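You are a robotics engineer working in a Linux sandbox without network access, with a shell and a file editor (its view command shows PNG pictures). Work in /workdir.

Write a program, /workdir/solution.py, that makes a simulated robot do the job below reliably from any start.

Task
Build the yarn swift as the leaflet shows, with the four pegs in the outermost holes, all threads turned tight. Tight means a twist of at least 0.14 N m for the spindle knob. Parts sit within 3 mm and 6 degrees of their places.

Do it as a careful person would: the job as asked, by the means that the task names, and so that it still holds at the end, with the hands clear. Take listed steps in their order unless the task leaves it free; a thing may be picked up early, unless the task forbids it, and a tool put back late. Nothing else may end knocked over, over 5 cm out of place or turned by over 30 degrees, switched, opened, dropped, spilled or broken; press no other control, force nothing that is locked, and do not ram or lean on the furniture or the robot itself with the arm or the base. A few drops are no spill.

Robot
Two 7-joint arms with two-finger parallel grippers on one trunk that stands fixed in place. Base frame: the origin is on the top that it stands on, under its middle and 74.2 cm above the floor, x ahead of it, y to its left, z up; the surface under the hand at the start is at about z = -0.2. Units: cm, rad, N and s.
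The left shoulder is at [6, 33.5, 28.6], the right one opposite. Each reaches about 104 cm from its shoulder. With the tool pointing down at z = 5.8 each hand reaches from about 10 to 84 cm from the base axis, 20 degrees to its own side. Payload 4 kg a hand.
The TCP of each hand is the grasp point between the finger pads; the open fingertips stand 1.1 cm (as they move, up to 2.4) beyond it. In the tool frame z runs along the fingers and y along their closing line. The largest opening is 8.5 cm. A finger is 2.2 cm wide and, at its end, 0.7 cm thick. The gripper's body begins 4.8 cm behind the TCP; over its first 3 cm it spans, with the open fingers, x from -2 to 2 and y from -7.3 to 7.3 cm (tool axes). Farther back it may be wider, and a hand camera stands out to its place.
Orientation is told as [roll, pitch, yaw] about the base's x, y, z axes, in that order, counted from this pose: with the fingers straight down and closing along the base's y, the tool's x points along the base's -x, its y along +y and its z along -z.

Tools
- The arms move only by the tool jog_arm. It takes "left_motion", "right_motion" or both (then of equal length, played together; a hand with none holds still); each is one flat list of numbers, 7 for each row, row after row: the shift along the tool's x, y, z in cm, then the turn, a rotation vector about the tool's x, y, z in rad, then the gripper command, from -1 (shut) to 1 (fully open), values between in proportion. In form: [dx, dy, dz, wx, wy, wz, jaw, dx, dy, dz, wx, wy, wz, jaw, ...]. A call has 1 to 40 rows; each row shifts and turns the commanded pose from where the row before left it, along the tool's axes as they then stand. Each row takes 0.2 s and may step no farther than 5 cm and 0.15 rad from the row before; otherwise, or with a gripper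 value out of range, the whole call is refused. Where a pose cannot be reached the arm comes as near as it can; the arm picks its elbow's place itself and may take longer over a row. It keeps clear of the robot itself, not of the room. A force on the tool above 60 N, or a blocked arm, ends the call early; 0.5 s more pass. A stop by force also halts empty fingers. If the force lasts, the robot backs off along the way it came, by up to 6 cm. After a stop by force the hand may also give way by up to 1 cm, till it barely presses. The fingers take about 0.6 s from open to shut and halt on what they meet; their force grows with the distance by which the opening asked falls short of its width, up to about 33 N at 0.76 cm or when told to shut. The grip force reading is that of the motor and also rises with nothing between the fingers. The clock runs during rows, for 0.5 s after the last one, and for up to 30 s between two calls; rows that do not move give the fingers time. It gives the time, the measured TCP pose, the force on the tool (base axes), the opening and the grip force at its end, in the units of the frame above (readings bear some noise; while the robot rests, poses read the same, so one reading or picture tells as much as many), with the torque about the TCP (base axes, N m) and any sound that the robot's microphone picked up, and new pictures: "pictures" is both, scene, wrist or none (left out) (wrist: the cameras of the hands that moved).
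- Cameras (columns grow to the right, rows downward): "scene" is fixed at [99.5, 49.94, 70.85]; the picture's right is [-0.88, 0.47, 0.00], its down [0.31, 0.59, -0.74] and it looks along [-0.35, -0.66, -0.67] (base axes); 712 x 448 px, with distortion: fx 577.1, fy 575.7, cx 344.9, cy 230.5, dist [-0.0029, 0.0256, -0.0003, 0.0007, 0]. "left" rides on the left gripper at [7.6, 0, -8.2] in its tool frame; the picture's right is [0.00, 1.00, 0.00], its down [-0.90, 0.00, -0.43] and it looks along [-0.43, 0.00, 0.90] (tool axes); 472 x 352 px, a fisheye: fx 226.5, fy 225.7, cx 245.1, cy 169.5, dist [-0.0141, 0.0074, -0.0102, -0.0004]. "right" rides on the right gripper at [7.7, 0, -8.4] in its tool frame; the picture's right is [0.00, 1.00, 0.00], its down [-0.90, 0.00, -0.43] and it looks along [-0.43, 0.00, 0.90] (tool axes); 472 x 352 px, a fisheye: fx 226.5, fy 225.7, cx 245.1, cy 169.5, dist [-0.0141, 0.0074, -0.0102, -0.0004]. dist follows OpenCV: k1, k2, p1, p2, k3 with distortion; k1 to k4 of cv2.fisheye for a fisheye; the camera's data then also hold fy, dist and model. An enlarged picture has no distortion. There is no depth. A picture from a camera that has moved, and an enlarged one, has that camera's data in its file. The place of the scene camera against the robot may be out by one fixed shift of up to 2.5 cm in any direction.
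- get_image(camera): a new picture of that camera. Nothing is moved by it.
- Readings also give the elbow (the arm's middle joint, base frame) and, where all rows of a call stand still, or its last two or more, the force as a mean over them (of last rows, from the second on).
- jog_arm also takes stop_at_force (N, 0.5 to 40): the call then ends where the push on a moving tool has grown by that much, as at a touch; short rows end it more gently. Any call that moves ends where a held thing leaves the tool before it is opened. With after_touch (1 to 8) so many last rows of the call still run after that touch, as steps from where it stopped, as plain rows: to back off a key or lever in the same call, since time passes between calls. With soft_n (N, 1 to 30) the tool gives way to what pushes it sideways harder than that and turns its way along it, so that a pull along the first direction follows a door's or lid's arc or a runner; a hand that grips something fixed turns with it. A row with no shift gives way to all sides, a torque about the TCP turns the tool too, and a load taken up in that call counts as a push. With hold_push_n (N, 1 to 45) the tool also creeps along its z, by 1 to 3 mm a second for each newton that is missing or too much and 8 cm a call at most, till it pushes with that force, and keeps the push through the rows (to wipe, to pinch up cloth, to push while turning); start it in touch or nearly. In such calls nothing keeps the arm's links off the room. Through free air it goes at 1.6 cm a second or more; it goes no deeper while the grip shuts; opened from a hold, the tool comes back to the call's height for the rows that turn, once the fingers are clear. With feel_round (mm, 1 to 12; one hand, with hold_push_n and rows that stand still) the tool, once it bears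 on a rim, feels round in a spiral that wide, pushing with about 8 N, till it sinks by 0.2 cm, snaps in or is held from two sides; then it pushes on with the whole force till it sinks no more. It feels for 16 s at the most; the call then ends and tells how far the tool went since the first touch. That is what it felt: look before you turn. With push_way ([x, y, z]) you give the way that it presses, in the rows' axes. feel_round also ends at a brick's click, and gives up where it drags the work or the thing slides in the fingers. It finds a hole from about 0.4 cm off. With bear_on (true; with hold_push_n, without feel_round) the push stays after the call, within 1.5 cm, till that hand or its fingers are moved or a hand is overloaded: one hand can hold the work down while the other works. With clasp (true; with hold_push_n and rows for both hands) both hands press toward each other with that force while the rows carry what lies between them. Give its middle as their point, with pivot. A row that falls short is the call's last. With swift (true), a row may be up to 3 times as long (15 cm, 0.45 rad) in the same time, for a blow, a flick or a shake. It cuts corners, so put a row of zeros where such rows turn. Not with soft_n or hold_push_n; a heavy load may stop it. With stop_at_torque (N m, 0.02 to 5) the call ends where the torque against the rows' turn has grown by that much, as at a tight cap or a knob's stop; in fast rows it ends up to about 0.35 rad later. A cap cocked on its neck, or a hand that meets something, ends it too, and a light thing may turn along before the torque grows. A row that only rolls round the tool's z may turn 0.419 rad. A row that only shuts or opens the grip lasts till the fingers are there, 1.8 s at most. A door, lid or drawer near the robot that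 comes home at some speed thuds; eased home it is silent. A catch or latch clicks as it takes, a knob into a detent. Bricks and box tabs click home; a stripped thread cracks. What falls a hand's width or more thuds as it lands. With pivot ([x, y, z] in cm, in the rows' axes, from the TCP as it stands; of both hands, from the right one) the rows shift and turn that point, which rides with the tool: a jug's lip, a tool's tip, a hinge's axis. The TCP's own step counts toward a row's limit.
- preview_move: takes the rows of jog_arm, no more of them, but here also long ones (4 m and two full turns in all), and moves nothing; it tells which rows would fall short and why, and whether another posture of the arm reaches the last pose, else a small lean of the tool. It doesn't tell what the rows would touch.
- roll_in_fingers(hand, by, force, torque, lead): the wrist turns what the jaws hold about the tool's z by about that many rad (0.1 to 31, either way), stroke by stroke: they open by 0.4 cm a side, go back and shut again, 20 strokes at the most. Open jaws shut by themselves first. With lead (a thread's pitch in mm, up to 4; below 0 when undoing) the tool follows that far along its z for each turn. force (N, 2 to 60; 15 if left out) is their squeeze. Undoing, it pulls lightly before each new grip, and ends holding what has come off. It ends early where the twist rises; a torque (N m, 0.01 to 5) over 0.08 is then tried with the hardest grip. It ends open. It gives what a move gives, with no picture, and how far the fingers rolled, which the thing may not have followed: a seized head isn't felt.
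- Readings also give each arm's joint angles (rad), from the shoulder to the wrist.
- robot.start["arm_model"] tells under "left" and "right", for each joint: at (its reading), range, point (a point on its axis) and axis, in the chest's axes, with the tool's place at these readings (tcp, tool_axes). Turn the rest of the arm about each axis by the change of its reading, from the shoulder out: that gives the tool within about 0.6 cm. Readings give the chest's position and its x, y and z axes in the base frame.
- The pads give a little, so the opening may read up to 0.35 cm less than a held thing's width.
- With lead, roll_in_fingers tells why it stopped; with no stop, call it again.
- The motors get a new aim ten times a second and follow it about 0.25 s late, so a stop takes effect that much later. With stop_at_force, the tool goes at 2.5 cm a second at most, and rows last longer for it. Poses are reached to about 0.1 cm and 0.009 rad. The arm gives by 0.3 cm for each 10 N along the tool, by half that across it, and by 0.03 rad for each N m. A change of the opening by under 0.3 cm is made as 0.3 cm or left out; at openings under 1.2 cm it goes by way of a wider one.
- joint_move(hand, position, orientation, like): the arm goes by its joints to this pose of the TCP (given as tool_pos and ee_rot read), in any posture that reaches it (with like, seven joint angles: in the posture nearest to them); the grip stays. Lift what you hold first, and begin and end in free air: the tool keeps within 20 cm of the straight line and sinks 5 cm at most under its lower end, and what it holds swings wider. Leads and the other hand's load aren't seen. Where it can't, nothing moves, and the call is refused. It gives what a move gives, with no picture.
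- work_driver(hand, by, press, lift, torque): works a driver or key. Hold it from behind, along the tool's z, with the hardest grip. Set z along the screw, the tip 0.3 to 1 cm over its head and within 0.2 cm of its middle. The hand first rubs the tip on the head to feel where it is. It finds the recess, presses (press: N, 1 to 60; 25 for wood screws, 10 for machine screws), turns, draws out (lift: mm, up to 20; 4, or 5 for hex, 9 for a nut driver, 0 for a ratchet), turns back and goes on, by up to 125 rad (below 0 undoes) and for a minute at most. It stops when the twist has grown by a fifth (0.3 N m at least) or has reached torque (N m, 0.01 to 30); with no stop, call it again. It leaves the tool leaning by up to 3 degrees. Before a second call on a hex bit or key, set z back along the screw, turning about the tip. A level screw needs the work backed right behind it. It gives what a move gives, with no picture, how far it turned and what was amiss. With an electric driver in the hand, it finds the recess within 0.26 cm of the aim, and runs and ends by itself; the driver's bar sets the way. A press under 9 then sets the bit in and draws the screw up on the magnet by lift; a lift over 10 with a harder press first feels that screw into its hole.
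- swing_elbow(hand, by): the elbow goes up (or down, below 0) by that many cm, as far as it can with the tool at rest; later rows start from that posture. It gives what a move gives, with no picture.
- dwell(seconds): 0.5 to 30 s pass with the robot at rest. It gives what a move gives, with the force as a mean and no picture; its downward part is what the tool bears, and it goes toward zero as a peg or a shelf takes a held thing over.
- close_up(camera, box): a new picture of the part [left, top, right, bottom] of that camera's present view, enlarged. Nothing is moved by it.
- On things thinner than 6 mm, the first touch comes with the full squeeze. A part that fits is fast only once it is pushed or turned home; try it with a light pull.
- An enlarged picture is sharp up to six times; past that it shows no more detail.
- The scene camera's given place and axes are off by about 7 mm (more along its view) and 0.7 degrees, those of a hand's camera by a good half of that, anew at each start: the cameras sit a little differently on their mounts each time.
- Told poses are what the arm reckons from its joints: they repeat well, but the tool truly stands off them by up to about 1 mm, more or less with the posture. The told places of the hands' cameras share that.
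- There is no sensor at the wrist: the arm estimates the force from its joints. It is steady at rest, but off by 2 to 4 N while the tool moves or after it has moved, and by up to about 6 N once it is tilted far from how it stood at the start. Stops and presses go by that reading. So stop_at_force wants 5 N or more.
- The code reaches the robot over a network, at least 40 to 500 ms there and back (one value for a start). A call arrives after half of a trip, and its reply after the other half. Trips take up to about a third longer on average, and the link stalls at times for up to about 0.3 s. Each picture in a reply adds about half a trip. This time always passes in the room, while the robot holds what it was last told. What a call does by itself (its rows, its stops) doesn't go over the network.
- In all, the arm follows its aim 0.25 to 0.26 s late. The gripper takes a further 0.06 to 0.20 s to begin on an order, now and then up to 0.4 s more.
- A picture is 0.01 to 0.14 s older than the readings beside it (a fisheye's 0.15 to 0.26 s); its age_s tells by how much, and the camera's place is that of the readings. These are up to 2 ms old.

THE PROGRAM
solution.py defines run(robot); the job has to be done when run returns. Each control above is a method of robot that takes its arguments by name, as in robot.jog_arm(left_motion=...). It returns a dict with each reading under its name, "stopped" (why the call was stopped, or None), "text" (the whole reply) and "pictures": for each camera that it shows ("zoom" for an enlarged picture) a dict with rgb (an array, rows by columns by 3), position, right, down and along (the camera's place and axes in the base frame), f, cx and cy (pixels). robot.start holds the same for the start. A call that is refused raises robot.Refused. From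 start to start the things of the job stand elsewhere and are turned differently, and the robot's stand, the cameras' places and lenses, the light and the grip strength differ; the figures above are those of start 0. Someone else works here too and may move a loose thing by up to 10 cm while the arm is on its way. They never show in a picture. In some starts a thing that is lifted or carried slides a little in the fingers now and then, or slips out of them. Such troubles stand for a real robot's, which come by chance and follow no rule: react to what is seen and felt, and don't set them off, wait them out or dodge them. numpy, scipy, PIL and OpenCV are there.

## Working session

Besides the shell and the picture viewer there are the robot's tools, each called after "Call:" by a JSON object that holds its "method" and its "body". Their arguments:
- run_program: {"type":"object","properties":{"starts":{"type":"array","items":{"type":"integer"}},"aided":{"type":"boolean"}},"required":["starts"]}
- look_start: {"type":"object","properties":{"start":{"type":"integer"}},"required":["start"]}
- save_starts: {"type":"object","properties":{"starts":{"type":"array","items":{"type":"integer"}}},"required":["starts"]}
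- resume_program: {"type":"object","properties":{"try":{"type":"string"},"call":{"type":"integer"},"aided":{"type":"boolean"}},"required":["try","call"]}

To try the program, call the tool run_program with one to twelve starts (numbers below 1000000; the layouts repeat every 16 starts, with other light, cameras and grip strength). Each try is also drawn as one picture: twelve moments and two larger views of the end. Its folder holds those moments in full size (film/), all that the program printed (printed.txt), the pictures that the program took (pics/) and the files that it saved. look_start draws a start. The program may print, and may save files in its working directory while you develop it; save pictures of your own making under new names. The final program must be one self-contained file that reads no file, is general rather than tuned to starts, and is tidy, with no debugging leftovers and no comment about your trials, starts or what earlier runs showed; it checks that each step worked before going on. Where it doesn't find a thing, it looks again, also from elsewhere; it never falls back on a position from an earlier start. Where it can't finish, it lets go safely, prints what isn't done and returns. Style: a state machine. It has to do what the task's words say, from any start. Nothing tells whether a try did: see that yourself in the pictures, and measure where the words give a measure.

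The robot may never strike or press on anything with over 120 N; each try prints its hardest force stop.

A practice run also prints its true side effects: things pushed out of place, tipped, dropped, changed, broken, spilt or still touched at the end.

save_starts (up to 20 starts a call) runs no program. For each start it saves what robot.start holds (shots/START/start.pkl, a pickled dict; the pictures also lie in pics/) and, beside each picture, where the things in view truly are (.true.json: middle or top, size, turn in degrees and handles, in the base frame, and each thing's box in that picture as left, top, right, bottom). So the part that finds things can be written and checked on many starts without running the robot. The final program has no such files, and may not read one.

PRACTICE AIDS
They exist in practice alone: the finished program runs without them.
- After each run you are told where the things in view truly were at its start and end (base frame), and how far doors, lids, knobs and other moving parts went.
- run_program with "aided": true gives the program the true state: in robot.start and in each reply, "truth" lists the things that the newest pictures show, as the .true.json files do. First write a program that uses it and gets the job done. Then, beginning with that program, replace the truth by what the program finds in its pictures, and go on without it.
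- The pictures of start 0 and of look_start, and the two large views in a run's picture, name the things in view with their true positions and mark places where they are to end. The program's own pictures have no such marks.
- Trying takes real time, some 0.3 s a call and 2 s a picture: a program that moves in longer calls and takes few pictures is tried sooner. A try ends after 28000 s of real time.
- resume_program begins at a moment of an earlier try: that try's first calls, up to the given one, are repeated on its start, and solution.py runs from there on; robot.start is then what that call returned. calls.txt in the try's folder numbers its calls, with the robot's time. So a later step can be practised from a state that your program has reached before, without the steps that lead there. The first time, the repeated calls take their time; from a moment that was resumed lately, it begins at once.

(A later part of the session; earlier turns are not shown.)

View /workdir/v/a.png

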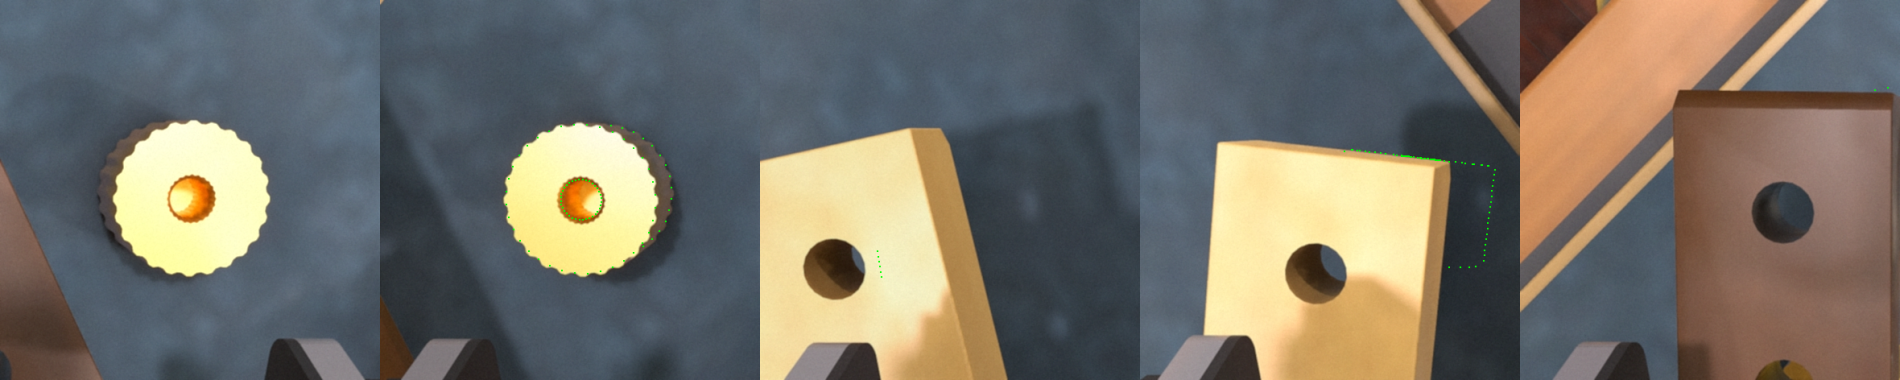

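```bash
cd /workdir; wc -l src/*.py; cat src/a_head.py src/b_shapes.py src/c_view.py
```

```text
   99 src/a_head.py
  268 src/b_shapes.py
   90 src/c_view.py
   65 src/d1_calib.py
   83 src/d2_fit.py
  170 src/d3_find.py
  193 src/e_arm.py
  356 src/f_bench.py
  171 src/g_crew.py
  425 src/h_job.py
 1920 total
"""Build the yarn swift of the leaflet.

Order: cross foot, spacer bush, dark arm, pale arm, collar, knob, four pegs.

The hand cameras are calibrated on the board's felt. Parts are found in views from
above and measured by fitting their edges, both where they lie and in the fingers.
Lengths are in cm, angles in rad; a pose is a 4 x 4 matrix in the base frame.
"""
from collections import Counter
from contextlib import suppress
from copy import copy
from dataclasses import dataclass
from functools import cached_property, lru_cache
from itertools import combinations, product

import cv2
import numpy as np
from numpy.linalg import inv as inverse
from scipy import fft
from scipy.optimize import least_squares
from scipy.spatial.transform import Rotation


class Setback(Exception):
    """A step did not work out."""


def note(*words): print(*words, file=open('notes.txt', 'a'))  # dev
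# ---------------------------------------------------------------- geometry

X, Y, Z = np.eye(3)


def pose(place=(0, 0, 0), turn=(0, 0, 0)):
    """A pose from a place and a rotation vector or matrix."""
    out = np.eye(4)
    out[:3, :3] = turn if np.ndim(turn) == 2 else cv2.Rodrigues(np.array(turn, float))[0]
    out[:3, 3] = place
    return out


def apply(frame, points):
    return points @ frame[:3, :3].T + frame[:3, 3]


def shifted(frame, by):
    return pose(by) @ frame


def turn_about(point, turn):
    return pose(point, turn) @ pose(-point)


def rotvec(frame):
    return Rotation.from_matrix(frame[:3, :3]).as_rotvec()


def norm(v):
    return np.sqrt(v @ v if v.ndim == 1 else np.einsum("...i,...i", v, v))


def unit(v):
    return v / (norm(v)[..., None] + 1e-12)


def compass(angle):
    return np.stack([np.cos(angle), np.sin(angle), np.zeros_like(angle)], -1)


def bearing(v):
    return np.arctan2(v[1], v[0])


def wrap(angle, period=2 * np.pi):
    return (angle + period / 2) % period - period / 2


def swing(a, b):
    """The shortest rotation vector that takes direction a to direction b."""
    axis = a[[1, 2, 0]] * b[[2, 0, 1]] - a[[2, 0, 1]] * b[[1, 2, 0]]
    return unit(axis) * np.arctan2(norm(axis), a @ b)


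def tilt(frame):
    return np.arccos(np.clip(frame[2, 2], -1, 1))


def at_height(place, z):
    return np.array([place[0], place[1], z], float)


def tool_pose(place, heading, lean=0.0):
    """The camera side faces `heading`; the fingers lean that way from straight down."""
    ahead = compass(heading)
    x = np.cos(lean) * ahead + np.sin(lean) * Z
    z = np.sin(lean) * ahead - np.cos(lean) * Z
    return pose(place, np.column_stack([x, np.cross(z, x), z]))


# ---------------------------------------------------------------- shapes

BOX_GRID = np.array(list(product(np.linspace(-1, 1, 5), repeat=3)))


def line(a, b, spacing=0.3):
    """An edge as rows of point and direction."""
    a, b = np.array([a, b], float)
    count = int(norm(b - a) / spacing) + 1
    points = a + np.outer((np.arange(count) + 0.5) / count, b - a)
    return np.c_[points, np.tile(unit(b - a), (count, 1))]


def ring(centre, radius, count=36):
    angles = np.arange(count) * 2 * np.pi / count
    return np.c_[centre + radius * compass(angles), compass(angles + np.pi / 2)]


def rectangle(left, right, half_width, z, spacing=0.3):
    corners = [(left, -half_width, z), (right, -half_width, z),
               (right, half_width, z), (left, half_width, z)]
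    return np.vstack([line(corners[i - 1], corners[i], spacing) for i in range(4)])


def box_distance(points, middle, half):
    out = np.abs(points - middle) - half
    inside = np.maximum(np.maximum(out[..., 0], out[..., 1]), out[..., 2])
    return norm(np.maximum(out, 0)) + np.minimum(inside, 0)


def box_skin(middle, half, spacing=1.0):
    """Points all over the faces of a box."""
    points = np.array(list(product(*[np.linspace(-1, 1, int(2 * h / spacing) + 2) for h in half])))
    return middle + half * points[np.abs(points).max(1) == 1]


class Turned:
    """A solid of revolution about z. Its profile is a closed loop of (radius, height)."""

    def __init__(self, scale, *profile):
        self.profile = scale * np.array(profile, float)
        self.radius, self.top = self.profile.max(0)
        self.bottom = self.profile[:, 1].min()
        self.middle = Z * (self.top + self.bottom) / 2
        self.half = np.array([self.radius, self.radius, (self.top - self.bottom) / 2])
        slopes = np.array([bearing(b - a) for a, b in self.walls()])
        sharp = wrap(slopes - np.roll(slopes, 1)) > 0.4
        self.rings = np.vstack([ring(z * Z, r) for r, z in self.profile[sharp] if r > 0])
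        self.skin = np.vstack([ring(z * Z, r, 8)[:, :3] for a, b in self.walls()
                               for r, z in np.linspace(a, b, int(norm(b - a)) + 2)])

    def walls(self):
        return zip(self.profile, np.roll(self.profile, -1, axis=0))

    def edges(self, eye):
        found = [self.rings]
        for (r0, z0), (r1, z1) in self.walls():
            if z1 - z0 < 0.25:
                continue
            cosine = (r0 + (r1 - r0) * (eye[2] - z0) / (z1 - z0)) / (norm(eye[:2]) + 1e-9)
            if abs(cosine) < 0.95:
                for out in compass(bearing(eye) + np.arccos(cosine) * np.array([-1, 1])):
                    found.append(line(r0 * out + z0 * Z, r1 * out + z1 * Z, 0.12))
        return np.vstack(found)

    def distance(self, points):
        at = np.c_[norm(points[:, :2]) + 1e-6, points[:, 2]]
        nearest, inside = np.full(len(at), np.inf), np.zeros(len(at), bool)
        for a, b in self.walls():
            if a[0] > 0 or b[0] > 0:
                share = np.clip((at - a) @ (b - a) / norm(b - a) ** 2, 0, 1)
                nearest = np.minimum(nearest, norm(at - a - np.outer(share, b - a)))
            if a[1] != b[1]:
                crossing = a[0] + (at[:, 1] - a[1]) * (b[0] - a[0]) / (b[1] - a[1])
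                inside ^= ((a[1] > at[:, 1]) != (b[1] > at[:, 1])) & (at[:, 0] < crossing)
        return np.where(inside, -nearest, nearest)


class Bar:
    """A bar along x, with holes (place, radius) and a half-lap notch above (1) or below (-1)."""

    def __init__(self, scale, length, notch, holes):
        self.half = scale * np.array([length / 2, 1.8, 1.0])
        self.middle, self.bottom, self.top = scale * Z, 0.0, 2.0 * scale
        self.notch, self.holes = notch, scale * np.reshape(holes, (-1, 2))
        self.lap, self.mouth = 1.84 * scale, 2.04 * scale
        self.skin = box_skin(self.middle, self.half)
        self.skin = self.skin[self.distance(self.skin) < 0.01]
        end, side, mid = self.half
        cut_face, whole_face = mid + notch * mid, mid - notch * mid
        found = [rectangle(-end, end, side, whole_face), rectangle(-self.lap, self.lap, side, mid),
                 rectangle(-end, -self.mouth, side, cut_face), rectangle(self.mouth, end, side, cut_face)]
        for place, radius in self.holes:
            for z in (whole_face, cut_face if place else mid):
                found.append(ring(place * X + z * Z, radius))
        self.lines = np.vstack(found)

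    def edges(self, eye):
        return self.lines

    def distance(self, points):
        lap = box_distance(points, self.middle * (1 + self.notch), (self.lap, 9, self.half[2]))
        out = np.maximum(box_distance(points, self.middle, self.half), -lap)
        for place, radius in self.holes:
            out = np.maximum(out, radius - np.hypot(points[:, 0] - place, points[:, 1]))
        return out


class Block:
    """A plain box whose top face has an outline, and a rim inside that if given."""

    def __init__(self, scale, length, width, bottom, top, rim=0.0):
        self.bottom, self.top = scale * bottom, scale * top
        self.middle = Z * (self.top + self.bottom) / 2
        self.half = scale * np.array([length, width, top - bottom]) / 2
        self.skin = self.middle + self.half * BOX_GRID
        x, y, _ = self.half
        self.lines = np.vstack([rectangle(inset - x, x - inset, y - inset, self.top, x / 60 + 0.2)
                                for inset in {0.0, rim * scale}])

    def edges(self, eye):
        return self.lines

    def distance(self, points):
        return box_distance(points, self.middle, self.half)


class Group:
    """Bodies that move as one."""

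    def __init__(self, *bodies):
        self.bodies = bodies
        self.skin = np.vstack([body.skin for body in bodies])
        self.half = np.ptp(self.skin, axis=0) / 2
        self.middle = self.skin.min(0) + self.half

    def edges(self, eye):
        return np.vstack([body.edges(eye) for body in self.bodies])

    def distance(self, points):
        return np.min([body.distance(points) for body in self.bodies], axis=0)


def kit(scale):
    """The shapes of the kit. A part's origin is the middle of the face that it sits on."""
    bore = [(0, 0.45)]
    holes = bore + [(side * place, 0.5) for side in (-1, 1) for place in (12, 15, 18)]

    def sleeve(radius, height):
        return Turned(scale, (0.55, 0), (radius, 0), (radius, height - 0.04), (radius - 0.04, height),
                      (0.55, height), (0.45, height - 0.1), (0.45, 0.1))

    rack = Body(Block(scale, 3.6, 27, 0, 2), pose(37.25 * scale * X))
    spindle = Turned(scale, (0, 1), (0.4, 1), (0.4, 9.1), (0.295, 9.2), (0, 9.2))
    return {
        "board": Group(Body(Block(scale, 82, 33, -1, 0, rim=0.4), pose()), rack),
        "base": Group(Body(Bar(scale, 26, 1, []), pose()), Body(spindle, pose())),
        "spindle": spindle,
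        "cross foot": Bar(scale, 26, -1, bore),
        "dark arm": Bar(scale, 40, 1, holes),
        "pale arm": Bar(scale, 40, -1, holes),
        "bush": sleeve(1.59, 2.8),
        "collar": sleeve(1.49, 1.0),
        "knob": Turned(scale, (0.45, 0), (1.66, 0), (1.645, 2.2), (0, 2.2), (0, 1.6), (0.45, 1.6)),
        "peg": Turned(scale, (0, -1.6), (0.37, -1.6), (0.47, -1.5), (0.47, 0), (1.1, 0), (1.1, 0.4),
                      (0.7, 1.25), (0.7, 8.0), (1.1, 8.5), (0.95, 9.08), (0.5, 9.6), (0, 9.6)),
    }


@lru_cache(maxsize=None)
def core_of(shape):
    """Points well inside a shape."""
    points = shape.middle + 0.7 * shape.half * BOX_GRID
    return points[shape.distance(points) < 0]


@dataclass(eq=False)
class Body:
    """A shape at a pose. `support` is the share of its edges that pictures bore out."""
    shape: object
    pose: np.ndarray
    support: float = 0.0
    growth: float = 1.0

    @property
    def place(self):
        return self.pose[:3, 3]

    @property
    def middle(self):
        return apply(self.pose, self.shape.middle)

    @property
    def skin(self):
        return apply(self.pose, self.shape.skin)

    @property
    def core(self):
        return apply(self.pose, core_of(self.shape))

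    def solids(self):
        if not isinstance(self.shape, Group):
            return [self]
        return [solid for body in self.shape.bodies for solid in body.at(self.pose @ body.pose).solids()]

    def at(self, frame):
        return Body(self.shape, frame)

    def turned(self, turn):
        return self.at(turn_about(self.middle, turn) @ self.pose)

    def edges(self, eye):
        local = self.shape.edges(apply(inverse(self.pose), eye))
        return np.c_[apply(self.pose, local[:, :3]), local[:, 3:] @ self.pose[:3, :3].T]

    def distance(self, points):
        local = apply(inverse(self.pose), points)
        out = box_distance(local, self.shape.middle, self.shape.half)
        near = out < 1.0
        if near.any():
            out[near] = self.shape.distance(local[near])
        return out


def distance_to(bodies, points, limit=3.0):
    """How far the points are from the nearest of the bodies, up to a limit."""
    out = np.full(points.shape[:-1], limit)
    low, high = points.reshape(-1, 3).min(0) - limit, points.reshape(-1, 3).max(0) + limit
    for body in bodies:
        half = np.abs(body.pose[:3, :3]) @ body.shape.half
        if np.all(body.middle + half > low) and np.all(body.middle - half < high):
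            out = np.minimum(out, body.distance(points))
    return out


def fingertip(gap):
    """How far the fingertips stand beyond the TCP."""
    return np.sqrt(5.715 ** 2 - (gap / 2 - 0.55) ** 2) - 3.255


def hand_boxes(gap):
    """The hand as boxes (middle, half size) in the tool frame: fingers, palm, cameras, wrist."""
    tip, side = fingertip(gap), gap / 2
    spans = [((-1.1, 1.1), (side, side + 0.75), (tip - 0.7, tip)),
             ((-1.1, 1.1), (side, side + 1.4), (tip - 3.8, tip - 0.7)),
             ((-1.8, 1.8), (side, side + 3.3), (tip - 5.0, tip - 3.8)),
             ((-1.9, 1.9), (side * 0.6, side * 0.6 + 4.7), (-4.8, tip - 5.0))]
    spans = [(x, both, z) for x, y, z in spans for both in (y, (-y[1], -y[0]))]
    spans += [((-2.0, 2.0), (-7.0, 7.0), (-9.0, -4.8)),
              ((4.0, 9.9), (-1.4, 1.4), (-11.5, -8.2)),
              ((-5.6, -3.0), (-1.9, 1.9), (-12.0, -8.1)),
              ((3.0, 8.1), (-4.8, 4.8), (-16.5, -14.1)),
              ((-3.8, 3.8), (-3.8, 3.8), (-34.0, -9.8))]
    return [(np.mean(s, 1), np.ptp(s, axis=1) / 2) for s in np.array(spans)]


def finger_bodies(gap):
    return [Body(Block(1, 2 * x, 2 * y, -z, z), pose(middle)) for middle, (x, y, z) in hand_boxes(gap)[:8]]


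@lru_cache(maxsize=None)
def hand_skin(gap):
    """Points all over the fingers, and all over the rest of the hand."""
    boxes = hand_boxes(gap)
    return (np.vstack([box_skin(*box, 1.2) for box in boxes[:4]]),
            np.vstack([box_skin(*box, 2.0) for box in boxes[4:]]))


# ---------------------------------------------------------------- pictures

class View:
    """A hand camera's picture. `fix` corrects the told pose of the camera."""

    def __init__(self, picture, fix, tool, gap, load=None):
        self.picture, self.rgb = picture, picture["rgb"].astype(np.float32)
        axes = np.column_stack([picture[k] for k in ("right", "down", "along")])
        self.told = pose(picture["position"], Rotation.from_matrix(axes).as_matrix())
        self.pose = self.told @ fix
        self.focal = np.array([picture["f"], picture.get("fy", picture["f"])])
        self.centre = np.array([picture["cx"], picture["cy"]]) - 0.5
        self.fisheye = picture["dist"] if picture.get("model") == "fisheye" else None
        self.tool, self.gap, self.load = tool, gap, load

    def project(self, points):
        """Pixels of points, and which of them lie within the picture."""
        local = apply(inverse(self.pose), np.asarray(points, float))
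        off_axis = norm(local[..., :2]) + 1e-9
        angle = np.arctan2(off_axis, local[..., 2])
        if self.fisheye is None:
            radius = np.tan(np.minimum(angle, 1.4))
        else:
            a = np.minimum(angle, 1.3)
            radius = a * (1 + a * a * np.polyval(self.fisheye[::-1], a * a))
        pixels = self.centre + self.focal * local[..., :2] * (radius / off_axis)[..., None]
        size = np.array(self.rgb.shape[1::-1])
        return pixels, (angle < 1.02) & np.all((pixels > 2) & (pixels < size - 3), axis=-1)

    def sample(self, pixels, image=None):
        return cv2.remap(self.rgb if image is None else image, pixels.astype(np.float32), None,
                         cv2.INTER_LINEAR, borderMode=cv2.BORDER_REPLICATE)

    @cached_property
    def open_area(self):
        """1 where the picture shows something other than the hand and its load."""
        mask = np.ones(self.rgb.shape[:2], np.uint8)
        hand = [middle + half * BOX_GRID for middle, half in hand_boxes(self.gap)[:9]]
        for points in hand + ([self.load.skin] if self.load else []):
            pixels, _ = self.project(apply(self.tool, points))
            cv2.fillConvexPoly(mask, cv2.convexHull(pixels.round().astype(np.int32)), 0)
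        return mask

    @cached_property
    def slopes(self):
        """The colours' gradients along columns and rows, in units of what grain and texture give."""
        smooth = blur(np.sqrt(self.rgb + 12), 1.3 if self.fisheye is None else 0.6)
        slopes = [cv2.Scharr(smooth, -1, *order) for order in ((1, 0), (0, 1))]
        size = np.hypot(norm(slopes[0]), norm(slopes[1]))
        grain = 2 * np.percentile(size[20:200, 100:-100], 35) + 0.5
        return [slope * self.open_area[..., None] / np.float32(grain) for slope in slopes]

    def shows(self, points):
        """Pixels of points, and which are neither outside the picture nor behind the hand."""
        pixels, inside = self.project(points)
        index = np.where(inside[..., None], pixels, 0).astype(int)
        return pixels, inside & (self.open_area[index[..., 1], index[..., 0]] > 0)

    def merit(self, points):
        """Greater where the points are seen from near and from straight above."""
        sight = self.pose[:3, 3] - points
        return 30 * np.maximum(sight[..., 2], 0) ** 3 / norm(sight) ** 4

    def in_hand(self):
        """The same picture in the frame of the tool that took it, with the hand not masked out."""
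        view = View(self.picture, np.eye(4), np.eye(4), self.gap)
        view.pose, view.open_area = inverse(self.tool) @ self.pose, np.ones_like(self.open_area)
        return view

    def from_above(self, points):
        """The picture redrawn on a grid of points, and where that is valid."""
        pixels, valid = self.shows(points)
        return self.sample(pixels), valid


def grid(frame, half_x, half_y, step):
    """Points on the x-y plane of a frame: rows along y, columns along x."""
    x, y = np.meshgrid(np.arange(-half_x, half_x, step), np.arange(-half_y, half_y, step))
    return apply(frame, np.dstack([x, y, np.zeros_like(x)]))


def blur(image, sigma):
    return cv2.GaussianBlur(np.asarray(image, np.float32), (0, 0), sigma)


def vertex(before, here, after):
    """Where a parabola through three samples peaks, counted from the middle one."""
    return np.clip(0.5 * (after - before) / np.maximum(2 * here - before - after, 1e-9), -1, 1)
```

```bash
cd /workdir; cat src/d1_calib.py src/d2_fit.py src/d3_find.py
```

```text
# ---------------------------------------------------------------- camera calibration

def felt_texture(view, points, on_board):
    """The fine pattern of the felt on a grid of points; zero where there is no felt in sight."""
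    image, valid = view.from_above(points)
    valid &= on_board & (unit(view.pose[:3, 3] - points)[..., 2] > 0.62)
    if valid.sum() < 100:
        return np.zeros(valid.shape, np.float32)
    levels = np.log(image + 10)
    blue, shade = blur(levels[..., 2] - levels[..., 0], 1), levels.mean(-1)
    felt = valid & (blue > np.percentile(blue[valid], 65) - 0.2)
    felt &= np.abs(blur(shade, 1) - blur(shade, 4)) < 0.09
    felt = cv2.erode(felt.astype(np.float32), np.ones((5, 5)))
    fine, coarse = (blur(shade * felt, s) / (blur(felt, s) + 1e-6) for s in (1, 4))
    return (fine - coarse) * felt


def felt_matches(views, board, reach, step=0.125, half=15):
    """Spots of felt seen in two views: the views' numbers and the two lines of sight."""
    points = grid(board.pose, board.shape.half[0] + 2, board.shape.half[1] + 2, step)
    on_board = board.distance(points - 0.45 * Z) < -0.35
    textures = [felt_texture(view, points, on_board) for view in views]
    reach, matches = int(reach / step), []
    spots = [range(half + reach, n - half - reach, half) for n in on_board.shape]
    for (i, j), row, col in product(combinations(range(len(views)), 2), *spots):
        patch, window = (textures[k][row - n:row + n, col - n:col + n]
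                         for k, n in ((i, half), (j, half + reach)))
        if np.mean(patch != 0) < 0.7 or np.mean(window != 0) < 0.5:
            continue
        score = cv2.matchTemplate(window, patch, cv2.TM_CCORR_NORMED)
        _, best, _, (u, v) = cv2.minMaxLoc(score)
        if best > 0.55 and 0 < min(u, v) and max(u, v) < 2 * reach:
            shift = np.array([u + vertex(*score[v, u - 1:u + 2]), v + vertex(*score[v - 1:v + 2, u])])
            spot = points[row, col]
            twin = spot + board.pose[:3, :2] @ (shift - reach) * step
            matches.append(((i, j), (apply(inverse(views[i].pose), spot), apply(inverse(views[j].pose), twin))))
    return [np.array(column) for column in zip(*matches)]


def calibrate(views, board):
    """Correct one camera's place so that its views agree on the felt. Returns it and the felt's height."""
    told = np.array([view.told for view in views])
    height, found = board.place[2], np.zeros(6)
    for reach in (1.75, 0.5):
        matches = felt_matches(views, board.at(shifted(board.pose, (height - board.place[2]) * Z)), reach)
        if not matches or len(matches[0]) < 25:
            raise Setback("too little of the felt is in sight")
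        pairs, rays = matches

        def misfit(values):
            cameras = (told @ pose(values[:3], values[3:6]))[pairs]
            eyes, ways = cameras[..., :3, 3], np.einsum("nkij,nkj->nki", cameras[..., :3, :3], rays)
            hits = eyes + ways * ((values[6] - eyes[..., 2]) / ways[..., 2])[..., None]
            return np.r_[(hits[:, 0] - hits[:, 1])[:, :2].ravel(), 0.05 * values[:3], 2 * values[3:6]]

        values = np.r_[found, height]
        for loss, scale in (("soft_l1", 0.1), ("cauchy", 0.07)):
            values = least_squares(misfit, values, loss=loss, f_scale=scale).x
        found, height = values[:6], values[6]
        for view in views:
            view.pose = view.told @ pose(found[:3], found[3:])
    note("calib", len(pairs), values[:3], values[3:6] * 1000, height, np.median(np.abs(misfit(values))))  # dev
    return pose(found[:3], found[3:]), height


# ---------------------------------------------------------------- measuring by edges

SIGHT_STEPS = 0.04 + 14 * np.linspace(0, 1, 40) ** 2


def edges_in_sight(body, view, others, most=320):
    """Points and directions of the body's edges that nothing hides from a view."""
    eye = view.pose[:3, 3]
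    points, along = np.hsplit(body.edges(eye), 2)
    keep = np.flatnonzero(view.shows(points)[1] & (norm(np.cross(unit(eye - points), along)) > 0.3))
    keep = keep[::len(keep) // (2 * most) + 1]
    if len(keep):
        sight = points[keep, None] + unit(eye - points[keep])[:, None] * SIGHT_STEPS[:, None]
        keep = keep[(body.distance(sight).min(1) > -0.008) & (distance_to(others, sight, 0.1)[:, 4:].min(1) > 0)]
    return points[keep], along[keep]


def edge_evidence(body, view, others, reach):
    """For each edge point: the way across it, its scale, and offsets (cm) and strengths of edges nearby."""
    points, along = edges_in_sight(body, view, others)
    if len(points) < 8:
        return None
    across = unit(np.cross(along, points - view.pose[:3, 3]))
    pixels, ahead, aside = (view.project(points + 0.01 * way)[0] for way in (0, along, across))
    tangent = unit(ahead - pixels)
    normal = tangent[:, ::-1] * (1, -1)
    per_cm = np.sum((aside - pixels) * normal, axis=1) / 0.01
    count = int(reach * np.median(np.abs(per_cm))) + 4
    steps = np.arange(-count, count + 1)
    probes = pixels[:, None] + steps[:, None] * normal[:, None]
    slope = np.stack([view.sample(probes, image) for image in view.slopes], -1)
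    sharp, skew = (norm(np.einsum("nmcd,nd->nmc", slope, way)) for way in (normal, tangent))
    before, here, after = sharp[:, :-2], sharp[:, 1:-1], sharp[:, 2:]
    strength = here ** 2 / (here ** 2 + 1 + 6 * skew[:, 1:-1] ** 2) * (here >= before) * (here > after)
    strength *= 0.7 + 0.3 * here / (here + 4)
    offsets = (steps[1:-1] + vertex(before, here, after)) / per_cm[:, None]
    best = np.argsort(np.abs(offsets) / (20 * reach) - strength, axis=1)[:, :5]
    return (points, across, np.abs(per_cm),
            np.take_along_axis(offsets, best, 1), np.take_along_axis(strength, best, 1))


def fit(body, views, shift, turn, others=(), about=None, growth=0.0):
    """Move a body until its edges lie on those in the views.

    `shift`, `turn` and `growth` tell how far off it may be, along the axes of the frame `about`.
    """
    about = pose(body.middle, body.pose[:3, :3]) if about is None else about
    spread = np.r_[np.broadcast_to(shift, 3), np.broadcast_to(turn, 3), growth] + 1e-6
    relative, values = inverse(about) @ body.pose, np.zeros(7)
    reach = np.clip(2 * max(spread[:3].max(), 2 * spread[3:6].max()), 0.3, 4)
    trials = np.random.default_rng(0).normal(size=(40, 7)) * np.linspace(0, 1.1, 40)[:, None] ** 0.4
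    result, last = Body(body.shape, body.pose), False
    while True:
        seen = [e for e in (edge_evidence(result, view, others, reach) for view in views) if e]
        if not seen:
            return Body(body.shape, body.pose)
        points, across, per_cm, offsets, strength = (np.concatenate(column) for column in zip(*seen))
        frame = result.pose @ inverse(relative)
        points, across = apply(inverse(frame), points), across @ frame[:3, :3]
        lever = np.c_[across, np.cross(points, across), np.sum(points * across, axis=1)] * spread
        outer = (lever[:, :, None] * lever[:, None]).reshape(-1, 49)
        steps = trials * np.minimum(1, 0.5 * reach / (np.abs(lever).max(0) + 1e-9))
        steps = steps[:1 if last else None]
        for width in np.geomspace(reach / 4, reach / 9, 10):
            variance = width ** 2 + (0.6 / per_cm) ** 2
            miss = offsets.T[:, None].copy() - steps @ lever.T
            match = strength.T[:, None] * np.exp(-0.5 * np.minimum(miss ** 2 / variance, 60))
            weight = 0.25 * match / ((match.sum(0) + 0.2) * variance)
            stiffness = (weight.sum(0) @ outer).reshape(-1, 7, 7) + np.eye(7)
            pull = np.sum(weight * miss, axis=0) @ lever - (values + steps)
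            steps = steps + np.linalg.solve(stiffness, pull[..., None])[..., 0]
        facing = across ** 2 + 0.001
        support = np.cbrt(np.prod(match.max(0) @ facing / facing.sum(0), axis=1))
        globals()['_D'] = (match.max(0) @ facing / facing.sum(0))[0]  # dev
        best = np.argmax(support - 0.002 * norm(values + steps) ** 2)
        values, change = values + steps[best], steps[best] * spread
        result = Body(body.shape, frame @ pose(change[:3], change[3:6]) @ relative,
                      support[best] * min(1, len(points) / 30), 1 + change[6])
        if last or growth:
            return result
        reach, last = max(reach / 2.5, 0.15), reach < 0.4


# ---------------------------------------------------------------- finding things

def edge_field(views, points):
    """Edges that the views show on a level grid, as complex numbers at twice their angle."""
    field, total = 0, 1e-3
    for view in views:
        image, valid = view.from_above(points)
        smooth = blur(np.sqrt(image + 12), 0.7)
        slope = cv2.Sobel(smooth, -1, 1, 0) + 1j * cv2.Sobel(smooth, -1, 0, 1)
        doubled = -np.sum(slope ** 2, axis=-1)
        weight = cv2.erode(valid.astype(np.uint8), np.ones((5, 5))) * view.merit(points)
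        field, total = field + weight * doubled / (np.abs(doubled) + 12), total + weight
    return field / total


def outline(body):
    """A body's edges as seen from straight above."""
    edges = body.edges(body.middle + (0.1, 0, 300))
    edges = edges[::len(edges) // 500 + 1]
    return edges[body.distance(edges[:, None, :3] + np.outer((0.5, 0.9, 1.5), Z)).min(1) > 0.02]


def match_outlines(bodies, views, ground, count):
    """Shift bodies (one shape, variously turned) over a grid, to where their outlines suit the views best."""
    outlines, pace = [outline(body) for body in bodies], (ground[0, 1] - ground[0, 0])[:2]
    size = [fft.next_fast_len(n + int(norm(bodies[0].shape.half) / norm(pace))) for n in ground.shape[:2]]
    soften = np.exp(-20 * np.add.outer(fft.fftfreq(size[0]) ** 2, fft.fftfreq(size[1]) ** 2))
    field = edge_field(views, ground + np.median(outlines[0][:, 2]) * Z)
    spectrum = (fft.fft2(field, size) * soften).astype(np.complex64)
    marks = [(np.round(e[:, 1::-1] / norm(pace)).astype(int), (e[:, 3] + 1j * e[:, 4]) ** 2) for e in outlines]
    best, which = np.zeros(field.shape, np.float32), np.zeros(field.shape, int)
    for number, (cells, ways) in enumerate(marks):
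        template = np.zeros(size, np.complex64)
        np.add.at(template, tuple(cells.T), ways / len(ways))
        score = fft.ifft2(spectrum * fft.fft2(template).conj()).real[:best.shape[0], :best.shape[1]]
        which[score > best] = number
        best = np.maximum(best, score)
    peaks = np.argwhere((best == cv2.dilate(best, np.ones((9, 9)))) & (best > 0.3 * best.max()))
    field, matches = fft.ifft2(spectrum), []
    for peak in map(tuple, peaks):
        # Stripes match an outline along one direction only, so the weaker direction counts too.
        cells, ways = marks[which[peak]]
        seen = field[tuple(((cells + peak) % size).T)]
        weight = np.abs(ways) - (ways * np.exp(-1j * np.angle(seen.sum()))).real + 1e-6
        score = (best[peak] + np.average((seen * ways.conj()).real, weights=weight)) / 2
        matches.append((which[peak], pose(ground[peak], bearing(pace) * Z) @ bodies[which[peak]].pose, score))
    return sorted(matches, key=lambda match: -match[2])[:count]


def size_board(frame, scale, views, doubts, height_doubt):
    """Fit the board's pose and size, trusting the last result more each round."""
    for doubt in doubts:
        board = fit(Body(kit(scale)["board"], frame), views, (doubt, doubt, height_doubt),
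                    (0, 0, doubt / 40), about=frame, growth=doubt / 40)
        frame, scale = board.pose, scale * board.growth
    return Body(kit(scale)["board"], frame, board.support), scale


def find_board(views, height, height_doubt):
    """The board and the kit's scale."""
    scales, yaws = (0.9, 0.925, 0.95, 0.975, 1.0, 1.025), np.arange(0, np.pi, 0.025)
    bodies = [Body(shape, pose(turn=yaw * Z)) for shape in (kit(s)["board"] for s in scales) for yaw in yaws]
    matches, found = match_outlines(bodies, views, grid(pose((52, 0, height)), 55, 70, 0.5), 4), []
    for (number, frame, score), flip, slide in product(matches, (0, np.pi), (0, 3)):
        if score > 0.75 * matches[0][2]:
            board, scale = size_board(frame @ pose(turn=flip * Z) @ pose(slide * X), scales[number // len(yaws)],
                                      views, (1.0, 0.6, 0.3 + height_doubt, 0.3), height_doubt)
            found.append((score * board.support, board, scale))
    if not found:
        raise Setback("it is nowhere in sight")
    note([(round(float(a), 2), round(float(b.support), 2)) for a, b, _ in found])  # dev
    return max(found, key=lambda entry: entry[0])[1:]


def best_views(body, views, count=4):
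    """The views that show a body best."""
    points = apply(body.pose, body.shape.middle + body.shape.half * BOX_GRID[::4])
    return sorted(views, key=lambda view: -np.mean(view.merit(points) * view.shows(points)[1]))[:count]


def resting(shape, turn):
    """A body, so turned, that rests on z = 0 with its middle over the origin."""
    frame = pose(turn=turn)
    return Body(shape, shifted(frame, -at_height(apply(frame, shape.middle), apply(frame, shape.skin)[:, 2].min())))


def overlaps(body, others):
    return np.mean(distance_to(others, body.core) < -0.25) > 0.1


# Bounds of brightness and of the log ratios of red to green and of green to blue.
RED_WOOD = (80, 0.14, 0.0), (215, 0.8, 0.8)
DARK_WOOD = (25, 0.0, -0.05), (160, 0.45, 0.42)
COLOURS = {
    "base": RED_WOOD, "cross foot": RED_WOOD, "dark arm": DARK_WOOD, "bush": DARK_WOOD,
    "pale arm": ((175, -0.08, 0.05), (270, 0.28, 0.6)),
    "collar": ((175, -0.16, -0.12), (270, 0.16, 0.3)),
    "knob": ((100, -0.12, -0.1), (270, 0.4, 1.2)),
    "peg": ((45, 0.2, 0.08), (180, 0.8, 0.9)),
}


def colour_match(kind, body, views):
    """From 0.4 to 1, by how well what lies within the body's outline has the colour of its kind."""
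    matches = []
    for view in views:
        pixels, shown = view.shows(body.core)
        if shown.any():
            red, green, blue = np.median(view.sample(pixels[None])[0, shown], axis=0) + 8
            colour = np.array([(red + green + blue) / 3, np.log(red / green), np.log(green / blue)])
            matches.append(np.exp(-norm((colour - np.clip(colour, *COLOURS[kind])) / (35, 0.08, 0.08)) ** 2))
    return 0.4 + 0.6 * np.mean(matches or 0)


def measure(kind, body, views, others, doubts):
    """Fit a part, trusting the last result more each round. Its support counts colour and room too."""
    half = body.shape.half
    turn = np.array([0.6, 0.6, 0 if isinstance(body.shape, Turned) else 0.8]) / np.sqrt(half @ half - half ** 2)
    for doubt in doubts:
        body = fit(body, views, doubt, doubt * turn, others)
    body.support *= colour_match(kind, body, views) * (0.5 if overlaps(body, others) else 1)
    return body


def likeliest(bodies):
    return max(bodies, key=lambda body: body.support)


def leanings(peg):
    """A peg as it is, and as it may lean when half out of its hole."""
    turns = [pose(0.5 * Z, 0.25 * way) for way in compass(np.arange(8) * np.pi / 4)]
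    return [peg] + [peg.at(peg.pose @ turn) for turn in turns]


def right_way_round(knob, views, expected):
    """A knob as it is or turned end for end: by its dark bore where an end shows, else as expected."""
    twin, vote = knob.turned(np.pi * knob.pose[:3, 0]), 0.5 * knob.pose[:3, 2] @ expected.pose[:3, 2]
    twin.support = knob.support
    for view, (body, sign) in product(views, ((knob, 1), (twin, -1))):
        pixels, shown = view.shows(apply(body.pose, np.array([ring(0, radius)[:, :3] for radius in (0.2, 0.9)])))
        if shown.all() and unit(body.place - view.pose[:3, 3]) @ body.pose[:3, 2] > 0.3:
            bore, face = np.median(view.sample(pixels).sum(-1), axis=1)
            note("bore", sign, round(bore / face, 2))  # dev
            vote += sign if bore < 0.8 * face else -sign
    return knob if vote > 0 else twin


def rolls_of(kind):
    """The turns about its x at which a part may come to rest."""
    return {"base": (0,), "peg": (np.pi / 2, 0, 1.3, 1.85), "bush": (0, 0.5, np.pi / 2), "collar": (0, 0.45),
            "knob": (0, 0.5, np.pi / 2, np.pi)}.get(kind, (0, 0.33))


def sightings(kind, shape, views, ground, others, count=4):
    """Where a part may lie on a grid of points, the likeliest first."""
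    found, long = [], shape.half.max()
    for roll in rolls_of(kind):
        level = abs(np.sin(roll)) < 0.1
        yaws = [0] if level and isinstance(shape, Turned) else np.arange(0, (2 - level) * np.pi, 0.45 / long)
        rolled = resting(shape, roll * X)
        bodies = [rolled.at(pose(turn=yaw * Z) @ rolled.pose) for yaw in yaws]
        guesses = [Body(shape, frame, score) for _, frame, score in match_outlines(bodies, views, ground, 15 * count)]
        guesses = [guess for guess in guesses if not overlaps(guess, others)]
        guesses.sort(key=lambda guess: -guess.support * colour_match(kind, guess, best_views(guess, views, 2)))
        # A lying part has much the same outline when turned by right angles.
        twins = [guess.turned(k * np.pi / 2 * Z) for guess in guesses[:2 * (roll == np.pi / 2)] for k in (1, 2, 3)]
        found += [measure(kind, guess, best_views(guess, views), others, (0.6, 0.3)) for guess in guesses[:count] + twins]
    return sorted(found, key=lambda body: -body.support)
```

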